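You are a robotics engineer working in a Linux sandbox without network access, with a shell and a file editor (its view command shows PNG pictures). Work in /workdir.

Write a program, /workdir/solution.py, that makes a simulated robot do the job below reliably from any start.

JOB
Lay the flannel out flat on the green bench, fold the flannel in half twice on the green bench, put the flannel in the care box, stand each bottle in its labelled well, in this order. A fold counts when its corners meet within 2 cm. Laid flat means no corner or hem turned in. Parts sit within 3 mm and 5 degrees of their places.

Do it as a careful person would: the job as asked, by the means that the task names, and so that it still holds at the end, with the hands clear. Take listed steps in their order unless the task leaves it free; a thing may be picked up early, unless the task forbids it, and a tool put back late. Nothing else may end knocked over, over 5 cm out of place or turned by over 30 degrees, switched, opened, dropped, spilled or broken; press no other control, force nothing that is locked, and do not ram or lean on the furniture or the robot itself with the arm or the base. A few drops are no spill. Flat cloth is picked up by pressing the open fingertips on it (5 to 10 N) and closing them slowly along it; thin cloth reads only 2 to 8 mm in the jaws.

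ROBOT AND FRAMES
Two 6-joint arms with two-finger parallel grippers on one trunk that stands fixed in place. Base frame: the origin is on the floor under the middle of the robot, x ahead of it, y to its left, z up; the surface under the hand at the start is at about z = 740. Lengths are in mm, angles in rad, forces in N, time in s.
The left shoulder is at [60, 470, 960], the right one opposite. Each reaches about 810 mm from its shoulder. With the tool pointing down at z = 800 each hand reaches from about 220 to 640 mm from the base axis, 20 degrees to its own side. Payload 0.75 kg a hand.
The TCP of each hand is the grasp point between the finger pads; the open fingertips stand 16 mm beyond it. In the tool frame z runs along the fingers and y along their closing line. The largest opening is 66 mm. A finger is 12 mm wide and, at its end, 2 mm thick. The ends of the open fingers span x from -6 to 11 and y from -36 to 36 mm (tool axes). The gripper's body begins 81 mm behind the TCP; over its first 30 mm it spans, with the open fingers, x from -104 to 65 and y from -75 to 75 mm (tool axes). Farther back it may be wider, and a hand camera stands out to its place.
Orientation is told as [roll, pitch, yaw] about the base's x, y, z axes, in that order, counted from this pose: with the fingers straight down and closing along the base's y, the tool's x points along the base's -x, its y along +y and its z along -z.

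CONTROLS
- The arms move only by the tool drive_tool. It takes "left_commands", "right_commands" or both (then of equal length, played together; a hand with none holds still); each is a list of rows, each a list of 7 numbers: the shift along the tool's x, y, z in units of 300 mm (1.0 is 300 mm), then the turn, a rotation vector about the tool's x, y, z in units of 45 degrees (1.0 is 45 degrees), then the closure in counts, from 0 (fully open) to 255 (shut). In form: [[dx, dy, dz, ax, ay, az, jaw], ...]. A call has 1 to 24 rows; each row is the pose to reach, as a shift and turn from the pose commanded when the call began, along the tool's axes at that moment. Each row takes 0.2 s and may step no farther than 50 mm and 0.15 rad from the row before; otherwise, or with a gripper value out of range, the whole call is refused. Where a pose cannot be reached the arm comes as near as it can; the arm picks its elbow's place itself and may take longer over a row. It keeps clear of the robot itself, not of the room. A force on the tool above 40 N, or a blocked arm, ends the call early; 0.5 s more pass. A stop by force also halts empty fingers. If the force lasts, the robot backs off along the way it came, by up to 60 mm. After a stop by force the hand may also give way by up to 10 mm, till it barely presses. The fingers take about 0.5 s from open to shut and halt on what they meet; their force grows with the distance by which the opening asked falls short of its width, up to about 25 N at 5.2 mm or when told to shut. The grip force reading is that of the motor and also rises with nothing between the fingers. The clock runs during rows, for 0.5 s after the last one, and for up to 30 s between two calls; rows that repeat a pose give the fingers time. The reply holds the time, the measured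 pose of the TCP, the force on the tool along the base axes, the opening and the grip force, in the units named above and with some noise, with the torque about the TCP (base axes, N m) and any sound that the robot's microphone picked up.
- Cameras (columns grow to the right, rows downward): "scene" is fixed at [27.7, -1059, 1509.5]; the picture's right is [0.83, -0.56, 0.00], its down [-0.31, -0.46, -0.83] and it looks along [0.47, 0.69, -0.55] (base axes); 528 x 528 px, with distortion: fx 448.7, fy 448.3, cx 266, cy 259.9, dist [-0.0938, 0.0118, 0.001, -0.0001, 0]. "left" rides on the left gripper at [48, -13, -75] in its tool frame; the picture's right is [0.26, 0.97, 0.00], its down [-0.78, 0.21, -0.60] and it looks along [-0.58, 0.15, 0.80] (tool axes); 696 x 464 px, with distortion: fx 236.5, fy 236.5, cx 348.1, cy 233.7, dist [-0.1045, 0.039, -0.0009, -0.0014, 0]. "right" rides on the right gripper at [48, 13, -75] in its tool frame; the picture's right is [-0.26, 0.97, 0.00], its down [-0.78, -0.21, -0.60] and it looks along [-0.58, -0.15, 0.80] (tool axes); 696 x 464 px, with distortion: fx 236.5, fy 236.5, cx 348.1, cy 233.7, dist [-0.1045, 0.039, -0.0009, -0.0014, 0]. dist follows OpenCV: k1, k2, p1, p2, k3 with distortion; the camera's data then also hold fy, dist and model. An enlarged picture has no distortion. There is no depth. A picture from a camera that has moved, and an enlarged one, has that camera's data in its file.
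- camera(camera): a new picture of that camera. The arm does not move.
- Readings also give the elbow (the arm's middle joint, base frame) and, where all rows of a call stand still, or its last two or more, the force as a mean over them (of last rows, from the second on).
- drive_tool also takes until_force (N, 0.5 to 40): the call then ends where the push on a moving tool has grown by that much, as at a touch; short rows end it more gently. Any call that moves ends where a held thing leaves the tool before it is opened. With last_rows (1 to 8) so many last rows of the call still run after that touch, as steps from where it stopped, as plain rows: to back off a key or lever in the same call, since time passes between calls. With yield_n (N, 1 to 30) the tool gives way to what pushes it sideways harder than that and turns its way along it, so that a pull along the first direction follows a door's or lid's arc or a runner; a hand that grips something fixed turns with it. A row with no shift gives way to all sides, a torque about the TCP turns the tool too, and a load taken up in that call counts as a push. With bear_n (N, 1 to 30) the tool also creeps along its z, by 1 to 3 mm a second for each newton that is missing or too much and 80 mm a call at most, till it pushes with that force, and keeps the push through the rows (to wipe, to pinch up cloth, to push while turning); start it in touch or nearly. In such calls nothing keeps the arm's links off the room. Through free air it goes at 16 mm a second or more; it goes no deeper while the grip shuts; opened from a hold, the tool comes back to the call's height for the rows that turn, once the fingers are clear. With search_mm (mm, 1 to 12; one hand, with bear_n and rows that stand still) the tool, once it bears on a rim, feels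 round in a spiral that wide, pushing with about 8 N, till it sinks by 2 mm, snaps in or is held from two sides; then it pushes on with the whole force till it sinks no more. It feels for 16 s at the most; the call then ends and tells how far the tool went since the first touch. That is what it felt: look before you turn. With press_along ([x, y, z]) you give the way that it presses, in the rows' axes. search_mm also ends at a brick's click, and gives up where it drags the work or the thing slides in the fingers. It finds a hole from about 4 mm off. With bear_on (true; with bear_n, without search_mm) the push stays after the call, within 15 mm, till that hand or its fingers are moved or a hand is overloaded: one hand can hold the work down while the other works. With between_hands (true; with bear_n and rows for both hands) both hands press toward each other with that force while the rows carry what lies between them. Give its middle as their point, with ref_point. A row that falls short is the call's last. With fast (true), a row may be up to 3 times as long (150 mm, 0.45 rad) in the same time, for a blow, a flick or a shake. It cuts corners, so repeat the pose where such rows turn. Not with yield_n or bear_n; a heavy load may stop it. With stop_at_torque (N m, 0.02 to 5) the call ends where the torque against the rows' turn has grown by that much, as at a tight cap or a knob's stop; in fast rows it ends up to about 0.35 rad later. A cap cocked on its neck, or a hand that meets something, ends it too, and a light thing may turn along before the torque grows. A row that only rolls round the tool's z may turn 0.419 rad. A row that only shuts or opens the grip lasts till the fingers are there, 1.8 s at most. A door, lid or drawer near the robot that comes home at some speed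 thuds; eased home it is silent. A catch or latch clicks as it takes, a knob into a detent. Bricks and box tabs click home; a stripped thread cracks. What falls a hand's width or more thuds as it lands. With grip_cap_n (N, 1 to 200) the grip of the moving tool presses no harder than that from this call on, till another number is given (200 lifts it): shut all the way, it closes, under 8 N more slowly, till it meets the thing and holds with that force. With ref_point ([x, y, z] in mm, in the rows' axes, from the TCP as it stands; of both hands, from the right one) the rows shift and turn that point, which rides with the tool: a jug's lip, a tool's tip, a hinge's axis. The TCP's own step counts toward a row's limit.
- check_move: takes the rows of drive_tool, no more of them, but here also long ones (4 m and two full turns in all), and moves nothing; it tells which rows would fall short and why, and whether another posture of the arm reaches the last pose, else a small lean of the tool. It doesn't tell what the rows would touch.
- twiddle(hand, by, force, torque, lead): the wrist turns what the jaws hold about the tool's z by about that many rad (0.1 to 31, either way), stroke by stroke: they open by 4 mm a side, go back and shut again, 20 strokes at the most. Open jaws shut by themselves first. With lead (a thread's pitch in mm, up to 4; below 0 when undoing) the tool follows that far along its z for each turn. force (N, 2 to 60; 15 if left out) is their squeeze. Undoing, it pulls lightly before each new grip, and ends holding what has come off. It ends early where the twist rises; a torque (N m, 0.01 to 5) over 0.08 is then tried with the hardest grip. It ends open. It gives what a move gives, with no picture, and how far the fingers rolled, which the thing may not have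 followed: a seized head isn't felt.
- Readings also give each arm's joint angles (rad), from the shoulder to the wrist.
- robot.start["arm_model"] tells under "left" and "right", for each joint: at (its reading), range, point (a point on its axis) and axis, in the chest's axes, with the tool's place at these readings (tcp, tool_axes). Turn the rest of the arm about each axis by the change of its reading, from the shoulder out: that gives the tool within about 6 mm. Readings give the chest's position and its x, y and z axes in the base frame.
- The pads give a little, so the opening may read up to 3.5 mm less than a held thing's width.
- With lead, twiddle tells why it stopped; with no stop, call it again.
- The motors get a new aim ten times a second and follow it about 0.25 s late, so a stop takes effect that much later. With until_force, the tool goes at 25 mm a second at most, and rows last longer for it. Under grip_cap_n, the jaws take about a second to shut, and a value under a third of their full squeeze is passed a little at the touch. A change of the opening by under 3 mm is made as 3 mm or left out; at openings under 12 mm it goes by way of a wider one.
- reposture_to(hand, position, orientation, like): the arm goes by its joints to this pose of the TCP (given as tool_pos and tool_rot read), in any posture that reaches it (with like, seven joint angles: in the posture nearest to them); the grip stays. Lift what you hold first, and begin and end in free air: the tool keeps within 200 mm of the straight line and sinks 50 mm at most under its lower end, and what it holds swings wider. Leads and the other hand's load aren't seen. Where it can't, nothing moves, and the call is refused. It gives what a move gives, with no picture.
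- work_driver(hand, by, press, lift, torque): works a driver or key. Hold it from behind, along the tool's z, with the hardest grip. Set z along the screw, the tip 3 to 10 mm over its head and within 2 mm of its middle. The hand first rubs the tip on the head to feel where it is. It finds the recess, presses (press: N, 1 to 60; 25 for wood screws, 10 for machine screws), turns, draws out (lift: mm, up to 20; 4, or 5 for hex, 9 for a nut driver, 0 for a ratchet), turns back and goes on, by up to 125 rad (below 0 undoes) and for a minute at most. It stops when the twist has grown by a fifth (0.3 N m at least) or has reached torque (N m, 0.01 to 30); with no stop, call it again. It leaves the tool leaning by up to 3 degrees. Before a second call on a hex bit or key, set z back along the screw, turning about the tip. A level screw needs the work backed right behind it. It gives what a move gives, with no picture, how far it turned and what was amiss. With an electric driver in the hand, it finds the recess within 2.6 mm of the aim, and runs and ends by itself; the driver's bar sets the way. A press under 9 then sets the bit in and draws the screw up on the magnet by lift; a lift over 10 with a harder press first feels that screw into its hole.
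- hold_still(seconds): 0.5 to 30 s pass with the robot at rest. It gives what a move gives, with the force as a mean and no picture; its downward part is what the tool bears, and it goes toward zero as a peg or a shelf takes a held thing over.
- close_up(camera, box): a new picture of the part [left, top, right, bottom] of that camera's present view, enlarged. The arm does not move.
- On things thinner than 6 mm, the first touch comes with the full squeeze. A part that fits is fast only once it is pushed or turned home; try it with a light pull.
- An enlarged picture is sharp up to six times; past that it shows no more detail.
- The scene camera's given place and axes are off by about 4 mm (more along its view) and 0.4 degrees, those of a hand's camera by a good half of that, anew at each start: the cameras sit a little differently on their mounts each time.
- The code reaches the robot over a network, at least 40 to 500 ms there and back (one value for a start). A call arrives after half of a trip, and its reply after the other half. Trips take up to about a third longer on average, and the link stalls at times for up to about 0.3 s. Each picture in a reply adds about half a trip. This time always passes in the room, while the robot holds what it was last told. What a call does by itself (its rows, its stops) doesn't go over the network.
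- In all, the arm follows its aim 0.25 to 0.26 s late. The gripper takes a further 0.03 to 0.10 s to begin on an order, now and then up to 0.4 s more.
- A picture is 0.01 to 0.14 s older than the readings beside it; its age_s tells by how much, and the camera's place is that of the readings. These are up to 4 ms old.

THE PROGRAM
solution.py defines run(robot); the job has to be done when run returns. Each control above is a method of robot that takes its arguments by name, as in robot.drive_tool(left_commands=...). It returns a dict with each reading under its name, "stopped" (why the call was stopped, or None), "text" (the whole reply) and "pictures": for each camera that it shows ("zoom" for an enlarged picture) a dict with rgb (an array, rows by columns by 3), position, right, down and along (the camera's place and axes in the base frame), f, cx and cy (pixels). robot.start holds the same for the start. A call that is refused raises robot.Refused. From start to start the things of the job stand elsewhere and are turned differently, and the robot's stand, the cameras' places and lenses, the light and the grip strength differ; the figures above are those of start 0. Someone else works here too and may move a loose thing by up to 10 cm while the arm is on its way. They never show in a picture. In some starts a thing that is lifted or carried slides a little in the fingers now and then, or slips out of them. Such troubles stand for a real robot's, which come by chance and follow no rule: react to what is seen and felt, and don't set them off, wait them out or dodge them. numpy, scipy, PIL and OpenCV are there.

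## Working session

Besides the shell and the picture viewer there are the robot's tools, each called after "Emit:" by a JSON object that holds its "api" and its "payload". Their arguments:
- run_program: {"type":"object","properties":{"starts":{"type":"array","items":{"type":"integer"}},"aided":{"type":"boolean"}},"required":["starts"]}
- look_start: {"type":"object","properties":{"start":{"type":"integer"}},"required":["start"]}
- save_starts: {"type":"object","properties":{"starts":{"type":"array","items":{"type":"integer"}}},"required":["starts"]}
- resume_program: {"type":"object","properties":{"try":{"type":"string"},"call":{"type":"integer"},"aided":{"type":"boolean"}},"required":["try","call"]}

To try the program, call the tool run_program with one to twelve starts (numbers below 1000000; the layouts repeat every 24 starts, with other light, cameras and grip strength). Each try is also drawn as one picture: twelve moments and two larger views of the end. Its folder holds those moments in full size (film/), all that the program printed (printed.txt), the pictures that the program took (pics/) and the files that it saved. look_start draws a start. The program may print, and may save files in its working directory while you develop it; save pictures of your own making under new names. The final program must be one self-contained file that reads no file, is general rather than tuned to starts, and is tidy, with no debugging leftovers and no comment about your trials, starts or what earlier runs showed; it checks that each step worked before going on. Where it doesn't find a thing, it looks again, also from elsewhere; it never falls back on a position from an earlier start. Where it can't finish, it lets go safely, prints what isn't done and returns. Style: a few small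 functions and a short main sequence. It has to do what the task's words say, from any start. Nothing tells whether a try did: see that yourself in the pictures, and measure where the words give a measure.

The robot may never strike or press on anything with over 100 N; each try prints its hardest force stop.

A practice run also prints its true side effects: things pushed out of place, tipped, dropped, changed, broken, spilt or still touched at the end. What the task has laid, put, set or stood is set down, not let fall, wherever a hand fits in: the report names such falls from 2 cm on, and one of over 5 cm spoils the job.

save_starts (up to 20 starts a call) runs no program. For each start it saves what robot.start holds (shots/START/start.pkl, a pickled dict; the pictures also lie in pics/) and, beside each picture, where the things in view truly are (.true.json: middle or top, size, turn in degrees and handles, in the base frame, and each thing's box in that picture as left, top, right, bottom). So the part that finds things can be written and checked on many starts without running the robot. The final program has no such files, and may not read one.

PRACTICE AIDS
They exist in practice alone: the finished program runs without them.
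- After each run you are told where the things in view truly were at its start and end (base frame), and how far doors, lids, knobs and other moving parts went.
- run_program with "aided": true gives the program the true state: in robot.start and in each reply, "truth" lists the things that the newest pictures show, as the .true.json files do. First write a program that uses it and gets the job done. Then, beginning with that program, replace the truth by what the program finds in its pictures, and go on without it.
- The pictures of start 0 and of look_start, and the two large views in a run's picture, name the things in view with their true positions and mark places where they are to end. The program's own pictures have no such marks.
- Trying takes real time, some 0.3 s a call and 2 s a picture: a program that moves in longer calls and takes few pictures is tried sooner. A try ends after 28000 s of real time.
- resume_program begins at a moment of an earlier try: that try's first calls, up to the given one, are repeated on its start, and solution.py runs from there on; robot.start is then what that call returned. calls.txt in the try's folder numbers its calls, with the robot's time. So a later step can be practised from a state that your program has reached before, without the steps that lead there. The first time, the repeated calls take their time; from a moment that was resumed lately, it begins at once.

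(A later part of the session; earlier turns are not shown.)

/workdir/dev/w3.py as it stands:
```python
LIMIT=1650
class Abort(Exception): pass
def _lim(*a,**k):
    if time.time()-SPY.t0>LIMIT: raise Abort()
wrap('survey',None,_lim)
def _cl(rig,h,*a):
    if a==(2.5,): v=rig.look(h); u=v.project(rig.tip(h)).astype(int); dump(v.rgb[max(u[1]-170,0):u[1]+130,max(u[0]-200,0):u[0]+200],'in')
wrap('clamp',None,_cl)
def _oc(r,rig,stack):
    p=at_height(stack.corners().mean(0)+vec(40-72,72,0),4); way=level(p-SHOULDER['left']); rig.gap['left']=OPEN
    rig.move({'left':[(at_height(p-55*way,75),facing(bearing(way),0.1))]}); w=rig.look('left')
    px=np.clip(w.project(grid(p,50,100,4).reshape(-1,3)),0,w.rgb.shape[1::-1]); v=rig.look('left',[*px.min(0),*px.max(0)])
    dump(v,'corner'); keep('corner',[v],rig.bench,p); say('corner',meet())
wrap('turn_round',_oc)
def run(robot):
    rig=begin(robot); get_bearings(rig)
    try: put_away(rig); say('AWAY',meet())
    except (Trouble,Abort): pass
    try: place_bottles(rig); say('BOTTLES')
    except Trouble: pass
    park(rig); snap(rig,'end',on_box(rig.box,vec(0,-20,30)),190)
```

View /workdir/dev/m0.png

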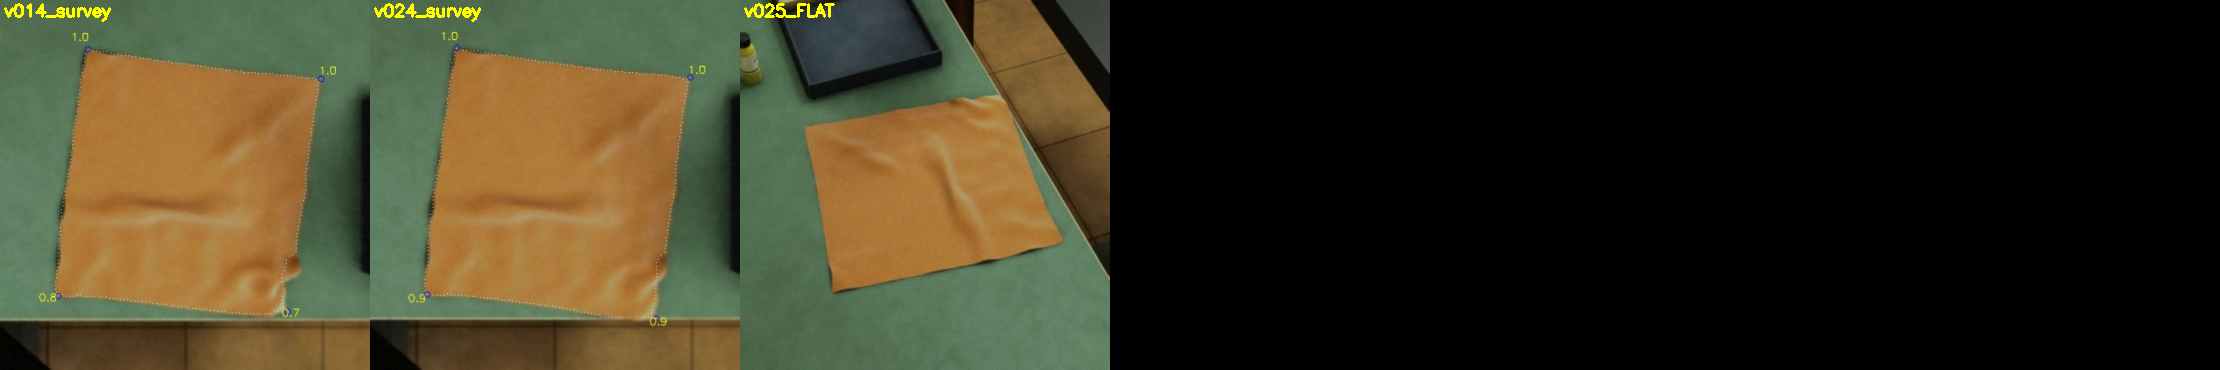

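```bash
cd /workdir && wc -l src/*.py dev/w3.py && cat src/core.py
```

```text
  246 src/bottles.py
  508 src/cloth.py
  533 src/core.py
  129 src/dbg.py
  231 src/fold.py
   29 src/main.py
   21 dev/w3.py
 1697 total
"""Lay the flannel flat, fold it twice, put it in the care box and stand the bottles in their wells."""
import copy
import math

import cv2
import numpy as np
from scipy.optimize import least_squares
from scipy.spatial.transform import Rotation

# The robot (mm, rad).
HANDS = ("left", "right")
SIDE = {"left": 1, "right": -1}
OTHER = {"left": "right", "right": "left"}
SHOULDER = {hand: np.array([60.0, 470.0 * SIDE[hand], 960.0]) for hand in HANDS}
UPPER_ARM, FOREARM, HAND_LENGTH, TIP, OPEN = 305.9, 300.0, 199.7, 16.0, 66.0
WRIST_REACH, LOWEST_RISE, LEAST_BEND = 566.0, 0.38, 0.15
HAND_BALLS = np.array([[0, 0, -22, 22], [0, 0, -65, 40], [0, 48, -120, 36], [0, -48, -120, 36], [48, 0, -100, 22],
                       [-50, 0, -135, 36], [-100, 0, -125, 38], [0, 0, -165, 42]], float)
FINGER_BALLS = np.array([[0, 38, -12, 12], [0, -38, -12, 12], [0, 45, -50, 18], [0, -45, -50, 18]], float)
FINGERS_DOWN = np.diag([-1.0, 1.0, -1.0])
AHEAD, LEFT, UP = np.eye(3)
STILL = np.zeros(3)

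# The things (mm); places on the box count from the middle of its compartment.
TOP = 740.0
BENCH_HALF = np.array([297.0, 547.0])
BENCH_COLOUR = np.array([85.0, 115.0, 85.0])
GLARE = 245  # a red this bright is overexposed
BOX_CORNERS = np.array([[108.0, 109, 0], [-108, 109, 0], [-108, -161, 0], [108, -161, 0]])
BOX_HEIGHT, STRIP, WELLS = 32.0, 26.0, -130.5  # the heights of its walls and of the strip with the wells, and the strip's y
BOTTLES = {"oil": (14.0, 90.0, 1.05), "polish": (18.0, 102.0, 1.8)}  # radius, height, red over green
SIZE = np.array([292.0, 313.0])  # the flannel's sides
CLOTH = 300.0  # and about their mean
ALONG = 90.0  # how far from the fold the strip's end is taken
NEAR = 290.0  # the nearest x at which the hands have room to work
HEMS = {False: {0, 3}, True: {1, 2}}  # the numbers of the corners of the near and of the far hem
ROUNDS, ATTEMPTS = 40, 4


class Trouble(Exception):
    """A step has not worked."""


# ---------------------------------------------------------------- geometry

def vec(*parts):
    return np.array(parts, float)


def norm(v):
    return np.linalg.norm(v, axis=-1)


def unit(v):
    return v / np.maximum(norm(v), 1e-9)[..., None]


def level(v):
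    return unit(v * [1, 1, 0])


def at_height(point, height):
    return vec(point[0], point[1], TOP + height)


def turn(rotvec):
    return Rotation.from_rotvec(rotvec).as_matrix()


def turn_between(old, new):
    return Rotation.from_matrix(new @ old.T).as_rotvec()


def bearing(v):
    return math.atan2(v[1], v[0])


def toward(angle):
    return vec(math.cos(angle), math.sin(angle), 0)


def facing(yaw, tilt=0.0):
    """Tool axes with the fingers leaning by tilt toward yaw; they close along a level line."""
    return turn(UP * yaw) @ turn(vec(0, -tilt, 0)) @ FINGERS_DOWN


def tilt_of(axes):
    return math.acos(min(-axes[2, 2], 1))


def arm_slopes(to_wrist):
    """The angles at which the upper arm and the forearm rise."""
    span, slope = min(norm(to_wrist), UPPER_ARM + FOREARM - 1), math.atan2(to_wrist[2], norm(to_wrist[:2]))
    return (slope + math.acos((UPPER_ARM ** 2 + span ** 2 - FOREARM ** 2) / (2 * UPPER_ARM * span)),
            slope - math.acos((FOREARM ** 2 + span ** 2 - UPPER_ARM ** 2) / (2 * FOREARM * span)))


def overreach(hand, tip, axes):
    """By about how many mm the arm is too short for this pose, if the wrist is to stay bent downward."""
    to_wrist = tip - (HAND_LENGTH + TIP) * axes[:, 2] - SHOULDER[hand]
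    upper, fore = arm_slopes(to_wrist)
    bend = fore - math.atan2(axes[2, 2], axes[:, 2] @ level(to_wrist))
    return max(norm(to_wrist) - WRIST_REACH, 250 * (LOWEST_RISE - upper), 150 * (LEAST_BEND - bend), 0)


def reaches(hand, tip, axes):
    return overreach(hand, tip, axes) == 0


def reaching(hand, tip, spin=0.0, tilt=0.0):
    """A pose with the fingertips at tip, leaning no more than the arm's length asks for."""
    yaw = bearing(tip - SHOULDER[hand]) + spin
    return tip, min((facing(yaw, t) for t in np.arange(tilt, 1.5, 0.02)), key=lambda axes: overreach(hand, tip, axes))


def leaned(hand, tip, axes):
    """The pose, with its fingers swung away from the shoulder as far as the arm's length asks for."""
    about = np.cross(level(tip - SHOULDER[hand]), UP)
    options = turn(np.outer(np.arange(0, 1.4, 0.02), about)) @ axes
    return tip, min(options, key=lambda option: overreach(hand, tip, option))


def joint_lines(hand, tcp, axes):
    """Direction of, and a point on, each joint's axis with the tool at this pose."""
    shoulder, wrist = SHOULDER[hand], tcp - HAND_LENGTH * axes[:, 2]
    ahead = toward(bearing(wrist - shoulder))
    across = np.cross(UP, ahead)
    slope = arm_slopes(wrist - shoulder)[0]
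    elbow = shoulder + UPPER_ARM * (ahead * math.cos(slope) + UP * math.sin(slope))
    forearm = unit(wrist - elbow)
    bend = unit(np.cross(forearm, axes[:, 2]))
    bend *= 1 if bend @ across >= 0 else -1
    return (np.array([UP, across, across, forearm, bend, axes[:, 2]]),
            np.array([shoulder, shoulder, elbow, wrist, wrist, wrist]))


def balls(hand, tip, axes):
    """Middles and radii of balls that cover the hand and the forearm."""
    elbow, wrist = joint_lines(hand, tip - TIP * axes[:, 2], axes)[1][2:4]
    return (np.vstack([tip + HAND_BALLS[:, :3] @ axes.T, np.linspace(wrist, elbow, 5)]),
            np.r_[HAND_BALLS[:, 3], [42] * 5])


def room_between(one, other):
    return (norm(one[0][:, None] - other[0]) - one[1][:, None] - other[1]).min()


def true_pose(lines, tcp, axes, error):
    """Where the tool is, given its read pose and the offsets of the joints (0-5) and stand (6-11)."""
    directions, points = lines
    turns = turn(np.vstack([error[9:12], directions * error[:6, None]]))
    for rotation, point in zip(turns[::-1], [*points[::-1], points[0]]):
        tcp, axes = point + rotation @ (tcp - point), rotation @ axes
    return tcp + error[6:9], axes


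# ---------------------------------------------------------------- pictures

class View:
    """A picture, with its colours scaled to the bench's green, and its camera."""

    def __init__(self, picture, gain):
        self.position = vec(*picture["position"])
        self.axes = np.array([picture["right"], picture["down"], picture["along"]], float)
        self.focal = vec(picture["f"], picture.get("fy", picture["f"]))
        self.centre = vec(picture["cx"], picture["cy"])
        self.dist = vec(*picture.get("dist", [0] * 5))
        self.rgb = rgb = cv2.GaussianBlur(picture["rgb"].astype(np.float32), (0, 0), 0.7)
        if gain is None:
            ahead = self.from_above(grid(vec(520, -70), (200, 420), 10))
            gain = BENCH_COLOUR / np.median(ahead[ahead.min(-1) > 20], 0)
        green = is_green(rgb * gain) & (rgb[..., 1] > 35)
        self.gain = BENCH_COLOUR / np.median(rgb[green], 0) if green.mean() > 0.03 else gain
        self.rgb = rgb * self.gain.astype(np.float32)
        self.rgb[..., 0] = np.where(rgb[..., 0] > GLARE, self.rgb.max(-1), self.rgb[..., 0])

    def moved(self, rotation, position):
        view = copy.copy(self)
        view.axes, view.position = self.axes @ rotation.T, position
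        return view

    def project(self, points):
        local = (points - self.position) @ self.axes.T
        depth = np.maximum(local[..., 2], 1e-3)
        x, y = local[..., 0] / depth, local[..., 1] / depth
        k1, k2, p1, p2, k3 = self.dist
        r2 = np.minimum(x * x + y * y, 6)
        radial = 1 + r2 * (k1 + r2 * (k2 + r2 * k3))
        bent = np.stack([x * radial + 2 * p1 * x * y + p2 * (r2 + 2 * x * x),
                         y * radial + 2 * p2 * x * y + p1 * (r2 + 2 * y * y)], -1)
        return np.clip(self.centre + self.focal * bent, -1e4, 1e4)

    def rays(self, pixels):
        bent = ((pixels - self.centre) / self.focal).reshape(-1, 1, 2)
        flat = cv2.undistortPointsIter(bent, np.eye(3), self.dist, None, None, (3, 30, 1e-7))
        return unit(np.c_[flat[:, 0], np.ones(len(flat))] @ self.axes)

    def colours(self, pixels):
        """Colours at a 2-D array of pixels; black outside the picture."""
        return cv2.remap(self.rgb, pixels.astype(np.float32), None, cv2.INTER_LINEAR)

    def from_above(self, points):
        return self.colours(self.project(points))


def is_green(rgb):
    return (rgb[..., 1] > 1.15 * np.maximum(rgb[..., 0], rgb[..., 2])) & (rgb[..., 1] > 22)


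def is_blue(rgb):
    return (rgb[..., 2] > 1.12 * rgb[..., 0]) & (rgb[..., 2] > 0.95 * rgb[..., 1]) & (rgb[..., 2] > 12)


def is_warm(rgb):
    return (rgb[..., 0] > 0.92 * rgb[..., 1]) & (rgb[..., 0] > 1.15 * rgb[..., 2]) & (rgb[..., 1] > 30)


def is_orange(rgb, gain):
    glaring = (rgb[..., 0] > GLARE * gain[0]) & (rgb[..., 1] > 1.3 * rgb[..., 2])
    return glaring | (rgb[..., 0] > 1.16 * rgb[..., 1]) & (rgb[..., 0] > 1.6 * rgb[..., 2]) & (rgb[..., 0] > 30)


def grid(middle, half, step, height=0.0):
    """Points of a level plane, as rows along x and columns along y."""
    xs, ys = (np.arange(-h, h + step / 2, step) for h in np.broadcast_to(half, 2))
    return np.stack(np.meshgrid(middle[0] + xs, middle[1] + ys, [TOP + height], indexing="ij"), -1)[:, :, 0]


# ---------------------------------------------------------------- the robot

class Rig:
    """The robot and what is known of its errors. A pose is the fingertips' place and the tool's axes."""

    def __init__(self, robot):
        self.robot, self.reading = robot, robot.start
        self.gap = {hand: OPEN if robot.start[hand + "_finger_gap"] > 12 else 0.0 for hand in HANDS}
        self.error = {"left": np.zeros(18), "right": np.zeros(18), "scene": np.zeros(6)}
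        self.gain = dict.fromkeys(self.error)
        self.scene = self.picture("scene")
        self.bench = self.box = None
        self.held = self.gripped = None  # a held bottle's foot in the tool's axes, and those axes while it stood upright

    def read(self, hand):
        axes = Rotation.from_euler("xyz", self.reading[hand + "_tool_rot"]).as_matrix() @ FINGERS_DOWN
        return vec(*self.reading[hand + "_tool_pos"]), axes

    def corrected(self, hand, tcp, axes):
        tcp, axes = true_pose(joint_lines(hand, tcp, axes), tcp, axes, self.error[hand])
        return tcp + TIP * axes[:, 2], axes

    def pose(self, hand):
        return self.corrected(hand, *self.read(hand))

    def tip(self, hand):
        return self.pose(hand)[0]

    def as_read(self, hand, tip, axes):
        """The reading at which the fingertips truly have this pose."""
        tcp, read_axes = tip - TIP * axes[:, 2], axes
        for _ in range(3):
            got_tip, got_axes = self.corrected(hand, tcp, read_axes)
            tcp, read_axes = tcp + tip - got_tip, axes @ got_axes.T @ read_axes
        return tcp, read_axes

    def drive(self, shifts, may_stop=False, **options):
        """One call. shifts: for each hand, rows of (shift, turn, gap) in the base's axes."""
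        commands = {}
        for hand, rows in shifts.items():
            axes = self.read(hand)[1]
            commands[hand + "_commands"] = [
                np.r_[shift @ axes / 300, rotvec @ axes / (math.pi / 4), 255 * (1 - gap / OPEN)].tolist()
                for shift, rotvec, gap in rows]
            self.gap[hand] = rows[-1][2]
        try:
            self.reading = self.robot.drive_tool(**commands, **options)
        except self.robot.Refused as refusal:
            raise Trouble(f"a move was refused: {refusal}") from None
        if self.reading["stopped"] and not may_stop:
            raise Trouble(self.reading["stopped"])
        return self.reading["stopped"]

    def move(self, paths, step=42.0, ease=1, **options):
        """Takes each hand through its list of poses, the hands keeping in step.

        Speed changes are spread over ease rows; five rows keep a hanging cloth from swinging."""
        poses = {hand: [self.read(hand)] for hand in paths}
        for k in range(max(map(len, paths.values()))):
            legs = {}
            for hand, path in paths.items():
                (tcp, axes), goal = poses[hand][-1], self.as_read(hand, *path[min(k, len(path) - 1)])
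                legs[hand] = tcp, axes, goal[0] - tcp, turn_between(axes, goal[1])
            count = max(math.ceil(max(norm(leg[2]) / step, norm(leg[3]) / 0.12, 1)) for leg in legs.values())
            for hand, (tcp, axes, shift, rotvec) in legs.items():
                poses[hand] += [(tcp + shift * f, turn(rotvec * f) @ axes) for f in np.arange(1, count + 1) / count]
        total = len(poses[hand]) - 1
        size = math.ceil(total / math.ceil(total / (25 - ease)))
        for first in range(0, total, size):
            shifts = {}
            for hand, path in poses.items():
                tcp, axes = path[first]
                rows = np.array([np.r_[p - tcp, turn_between(axes, a)] for p, a in path[first:first + size + 1]])
                rows = np.pad(rows, ((ease - 1, ease - 1), (0, 0)), "edge")
                rows = [rows[k:k + ease].mean(0) for k in range(1, len(rows) - ease + 1)]
                shifts[hand] = [(row[:3], row[3:], self.gap[hand]) for row in rows]
            if self.drive(shifts, **options):
                return True
        return False

    def play(self, stations, **options):
        """One call with a row for each of these stations, which give the hands' poses."""
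        shifts = {}
        for hand in stations[0]:
            tcp, axes = self.read(hand)
            goals = [self.as_read(hand, *station[hand]) for station in stations]
            shifts[hand] = [(goal[0] - tcp, turn_between(axes, goal[1]), self.gap[hand]) for goal in goals]
        self.drive(shifts, **options)

    def settle(self, goals, within=1.5, angle=0.012):
        """Brings the hands to these poses, making up for the sag and friction of the joints, unless one stands on something."""
        for _ in range(5):
            off = {hand: [goal] for hand, goal in goals.items()
                   if norm(goal[0] - self.tip(hand)) > within or norm(turn_between(self.pose(hand)[1], goal[1])) > angle}
            if not off or any(self.reading[hand + "_ft_force"][2] > 13 for hand in off):
                break
            self.move(off)

    def unwind(self, hand):
        """Turns a wrist that has flipped over back to its usual posture; the hand must be empty and in free air."""
        joints = self.reading[hand + "_joint angles"]
        if abs(joints[4]) > 1.9 or joints[5] < 0 or abs(joints[6]) > 2.9:
            way = toward(-SIDE[hand] * np.clip(joints[0], -0.8, 0.8))
            tcp, axes = self.as_read(hand, *reaching(hand, SHOULDER[hand] + 350 * way + 80 * UP))
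            try:
                self.reading = self.robot.reposture_to(
                    hand=hand, position=tcp.tolist(), like=[*joints[:4], 0.0, 1.5, 0.0],
                    orientation=Rotation.from_matrix(axes @ FINGERS_DOWN).as_euler("xyz").tolist())
            except self.robot.Refused as refusal:
                raise Trouble(f"the {hand} wrist cannot be turned back: {refusal}") from None

    def grip(self, hands, gap):
        self.drive({hand: [(STILL, STILL, gap)] * 2 for hand in hands})

    def opening(self, hand):
        return self.reading[hand + "_finger_gap"]

    def bear(self, shifts, force, **options):
        """Plays these rows with the hands pressing down."""
        down = unit(sum(-UP @ self.read(hand)[1] for hand in shifts))
        return self.drive(shifts, may_stop=True, bear_n=force, press_along=down.tolist(), **options)

    def picture(self, camera, box=None):
        if box is None:
            picture = self.robot.camera(camera=camera)["pictures"][camera]
        else:
            picture = self.robot.close_up(camera=camera, box=[int(b) for b in box])["pictures"]["zoom"]
        view = View(picture, self.gain[camera])
        view.camera, self.gain[camera] = camera, view.gain
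        if camera in HANDS:
            view.tool = self.read(camera)
            view.lines = joint_lines(camera, *view.tool)
        return view

    def look(self, camera, box=None):
        return placed(self.picture(camera, box), self.error[camera])

    def enlarged(self, point, radius):
        """The scene camera's picture of a ball, without corrections."""
        half = np.clip(radius * self.scene.focal[0] / norm(point - self.scene.position), 44, 260)
        middle = np.clip(self.scene.project(point), half, np.array(self.scene.rgb.shape[1::-1]) - 1 - half)
        return self.picture("scene", [*(middle - half), *(middle + half)])

    def look_at(self, point, radius):
        return placed(self.enlarged(point, radius), self.error["scene"])


def placed(view, error):
    """The view with its camera where it truly is; a hand's error ends with that of its camera's mount."""
    if view.camera == "scene":
        return view.moved(turn(error[:3]), view.position + error[3:6])
    tcp, axes = view.tool
    true_tcp, true_axes = true_pose(view.lines, tcp, axes, error)
    return view.moved(true_axes @ turn(error[15:18]) @ axes.T,
                      true_tcp + true_axes @ ((view.position - tcp) @ axes + error[12:15]))


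# ---------------------------------------------------------------- the bench, the box and the calibration

def on_box(box, points):
    """Base-frame places of points given on the box, whose place is (x, y, yaw)."""
    return at_height(box, 0) + points @ turn(UP * box[2]).T


def off_box(box, points):
    """How far these points lie outside the box's outline."""
    local = ((points - at_height(box, 0)) @ turn(UP * box[2]))[..., :2]
    return np.maximum(local - BOX_CORNERS[0, :2], BOX_CORNERS[2, :2] - local).max(-1)


def borders(bench, box, eye):
    """Points along the borders of the green as seen from eye, the way to the green, and which are the box's."""
    points, normals, of_box = [], [], []
    signs = np.array([[1, 1], [1, -1], [-1, -1], [-1, 1]])
    for corners, boxed in ((np.c_[bench + signs * BENCH_HALF, [TOP] * 4], False), (on_box(box, BOX_CORNERS), True)):
        for a, b in zip(corners, np.roll(corners, -1, 0)):
            normal = unit(np.cross(b - a, UP))
            line = a + np.outer(np.linspace(0.05, 0.95, 16 if boxed else 36), b - a)
            points.append(line + UP * BOX_HEIGHT * (boxed and (eye - a) @ normal < 0))
            normals += [normal] * len(line)
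            of_box += [boxed] * len(line)
    return np.vstack(points), np.array(normals), np.array(of_box)


def find_borders(view, points, normals, of_box, window):
    """Looks across each expected border for the step into green: its pixel, its normal, whether it shows."""
    pixels = view.project(points)
    along = unit(view.project(points + np.cross(normals, UP)) - pixels)
    across = np.c_[along[:, 1], -along[:, 0]]
    across *= np.sign(((view.project(points + normals) - pixels) * across).sum(1))[:, None]
    steps = np.arange(-window - 3, window + 3.1, 0.5)
    rgb = view.colours(pixels[:, None] + across[:, None] * steps[:, None])
    greenness = np.maximum(rgb[..., 1] - np.maximum(rgb[..., 0], rgb[..., 2]), -12)
    slope = greenness[:, 7:-5] - greenness[:, 5:-7]
    other = np.where(of_box[:, None], is_blue(rgb), is_warm(rgb))
    likely = is_green(rgb)[:, 11:-1] & (other[:, 1:-11] | other[:, 3:-9])
    slope_at = slope * cv2.dilate(likely.astype(np.uint8), np.ones((1, 7)))
    best = np.clip(slope_at.argmax(1), 1, slope.shape[1] - 2)
    before, peak, after = (slope[np.arange(len(best)), best + k] for k in (-1, 0, 1))
    fraction = np.clip(0.5 * (before - after) / (before - 2 * peak + after - 1e-6), -1, 1)
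    shows = (slope_at.max(1) > 4) & (best == slope_at.argmax(1)) & ((points - view.position) @ view.axes[2] > 30)
    shows &= (pixels > 8).all(1) & (pixels < np.array(view.rgb.shape[1::-1]) - 8).all(1)
    return pixels + across * (steps[best + 6] + 0.5 * fraction)[:, None], across, shows


def fit_borders(views, model, guess, spread, windows):
    """Finds the values at which model(view, values) = (placed view, border points...) fits the pictures."""
    values = guess
    for window in windows:
        seen = []
        for view in views:
            camera, outline = model(view, values)
            seen.append(find_borders(camera, *outline, window))

        def misfit(trial):
            parts = []
            for view, (pixels, across, shows) in zip(views, seen):
                camera, outline = model(view, trial)
                parts.append(((camera.project(outline[0][shows]) - pixels[shows]) * across[shows]).sum(1))
            return np.concatenate([*parts, (trial - guess) / spread * max(window / 4, 2)])

        fit = least_squares(misfit, values, x_scale=spread, loss="soft_l1", f_scale=window / 6, max_nfev=6)
        values = fit.x
    rest = np.abs(fit.fun[:-len(guess)])
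    return values, np.median(rest) if len(rest) > 25 else np.inf


def best_place(points, score, size):
    """The middle of the rectangle of this size (in cells) that holds the greatest score."""
    total = cv2.boxFilter(score.astype(np.float32), -1, (size[1], size[0]), borderType=cv2.BORDER_CONSTANT)
    return points[np.unravel_index(total.argmax(), total.shape)], total.max()


def rough_box(view, bench):
    points = grid(bench, BENCH_HALF, 4, BOX_HEIGHT / 2)
    rgb = view.from_above(points)
    place, share = best_place(points, 1.0 * (is_blue(rgb) & (rgb[..., 2] > 1.25 * rgb[..., 0])) - is_green(rgb), (54, 54))
    if share < 0.15:
        raise Trouble("the care box is not to be seen")
    return vec(place[0], place[1], 0)


def find_bench(rig):
    """Finds the bench and the box, and with them where the scene camera truly is."""
    view = rig.picture("scene")
    points = grid(vec(550, 0), (500, 1000), 4)
    rgb = view.from_above(points)
    place, share = best_place(points, 1.0 * is_green(rgb) - (is_warm(rgb) & (rgb[..., 1] > 70)), (148, 273))
    if share < 0.25:
        raise Trouble("the green bench is not to be seen")
    views = [rig.enlarged(place + vec(0, y, 0), 400) for y in (-290, 290)]

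    def model(view, values):
        return placed(view, values), borders(values[6:8], values[8:], view.position)

    guess = np.r_[np.zeros(6), place[:2], rough_box(view, place)]
    spread = vec(*[0.007] * 3, *[4] * 3, *[30] * 4, 0.1)
    values, rest = fit_borders(views, model, guess, spread, (20, 12, 6, 4, 3))
    if rest > 0.8:
        raise Trouble("the borders of the bench do not fit the picture")
    rig.error["scene"], rig.bench, rig.box = values[:6], values[6:8], values[8:]


def parked(rig, hand, choice=0):
    """A drawn-back pose in which the arm hides least, or next to least, of the bench from the scene camera."""
    eye = rig.scene.position
    sights = unit(grid(vec(480, -70), (220, 450), 55).reshape(-1, 3) - eye)
    poses = [(SHOULDER[hand] + 250 * toward(-SIDE[hand] * yaw) + vec(0, 0, 60), facing(-SIDE[hand] * yaw, 0.2))
             for yaw in (0.0, 0.5, -0.5, 1.0, -1.0, -1.4)]

    def hidden(pose):
        wrist = joint_lines(hand, *pose)[1][3]
        parts = np.linspace(wrist, pose[0], 4) - eye
        return (norm(np.cross(sights[:, None], parts)).min(1) < 110).sum()

    return sorted(poses, key=hidden)[choice]


def park(rig, hands=HANDS, choice=0):
    """Lifts the hands clear of the things on the bench and draws them back."""
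    paths = {}
    for hand in hands:
        tip, axes = rig.pose(hand)
        paths[hand] = [(tip + max(TOP + 150 - tip[2], 0) * unit(UP - 0.5 * axes[:, 2]), axes), parked(rig, hand, choice)]
    rig.move(paths)


def calibrate(rig, hand):
    """Shows the hand's camera the bench from several postures and works out the arm's errors."""
    views = []
    for yaw, reach, height, tilt, spin in ((0.1, 300, 330, 0.1, 0.0), (0.2, 400, 240, 0.0, 1.4),
                                           (0.55, 420, 170, 0.1, 0.9), (0.8, 620, 210, 0.65, 0.0),
                                           (0.8, 430, 190, 0.1, -0.7), (0.5, 380, 280, 0.0, -1.4),
                                           (0.3, 560, 200, 0.5, -0.3), (0.7, 270, 340, 0.7, 0.0)):
        tip = at_height(SHOULDER[hand] + reach * toward(-SIDE[hand] * yaw), height)
        rig.move({hand: [reaching(hand, tip, -SIDE[hand] * spin, tilt)]})
        rig.grip([hand], OPEN)
        views.append(rig.picture(hand))
    park(rig, [hand])
    outlines = {id(view): borders(rig.bench, rig.box, view.position) for view in views}
    spread = np.repeat([0.04, 0.05, 6, 0.005, 2.5, 0.005], 3)
    rig.error[hand], rest = fit_borders(views, lambda view, values: (placed(view, values), outlines[id(view)]),
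                                        np.zeros(18), spread, (30, 18, 10, 6, 4, 3))
    if rest > 0.8:
        raise Trouble(f"the {hand} hand's pictures do not fit the bench")
```

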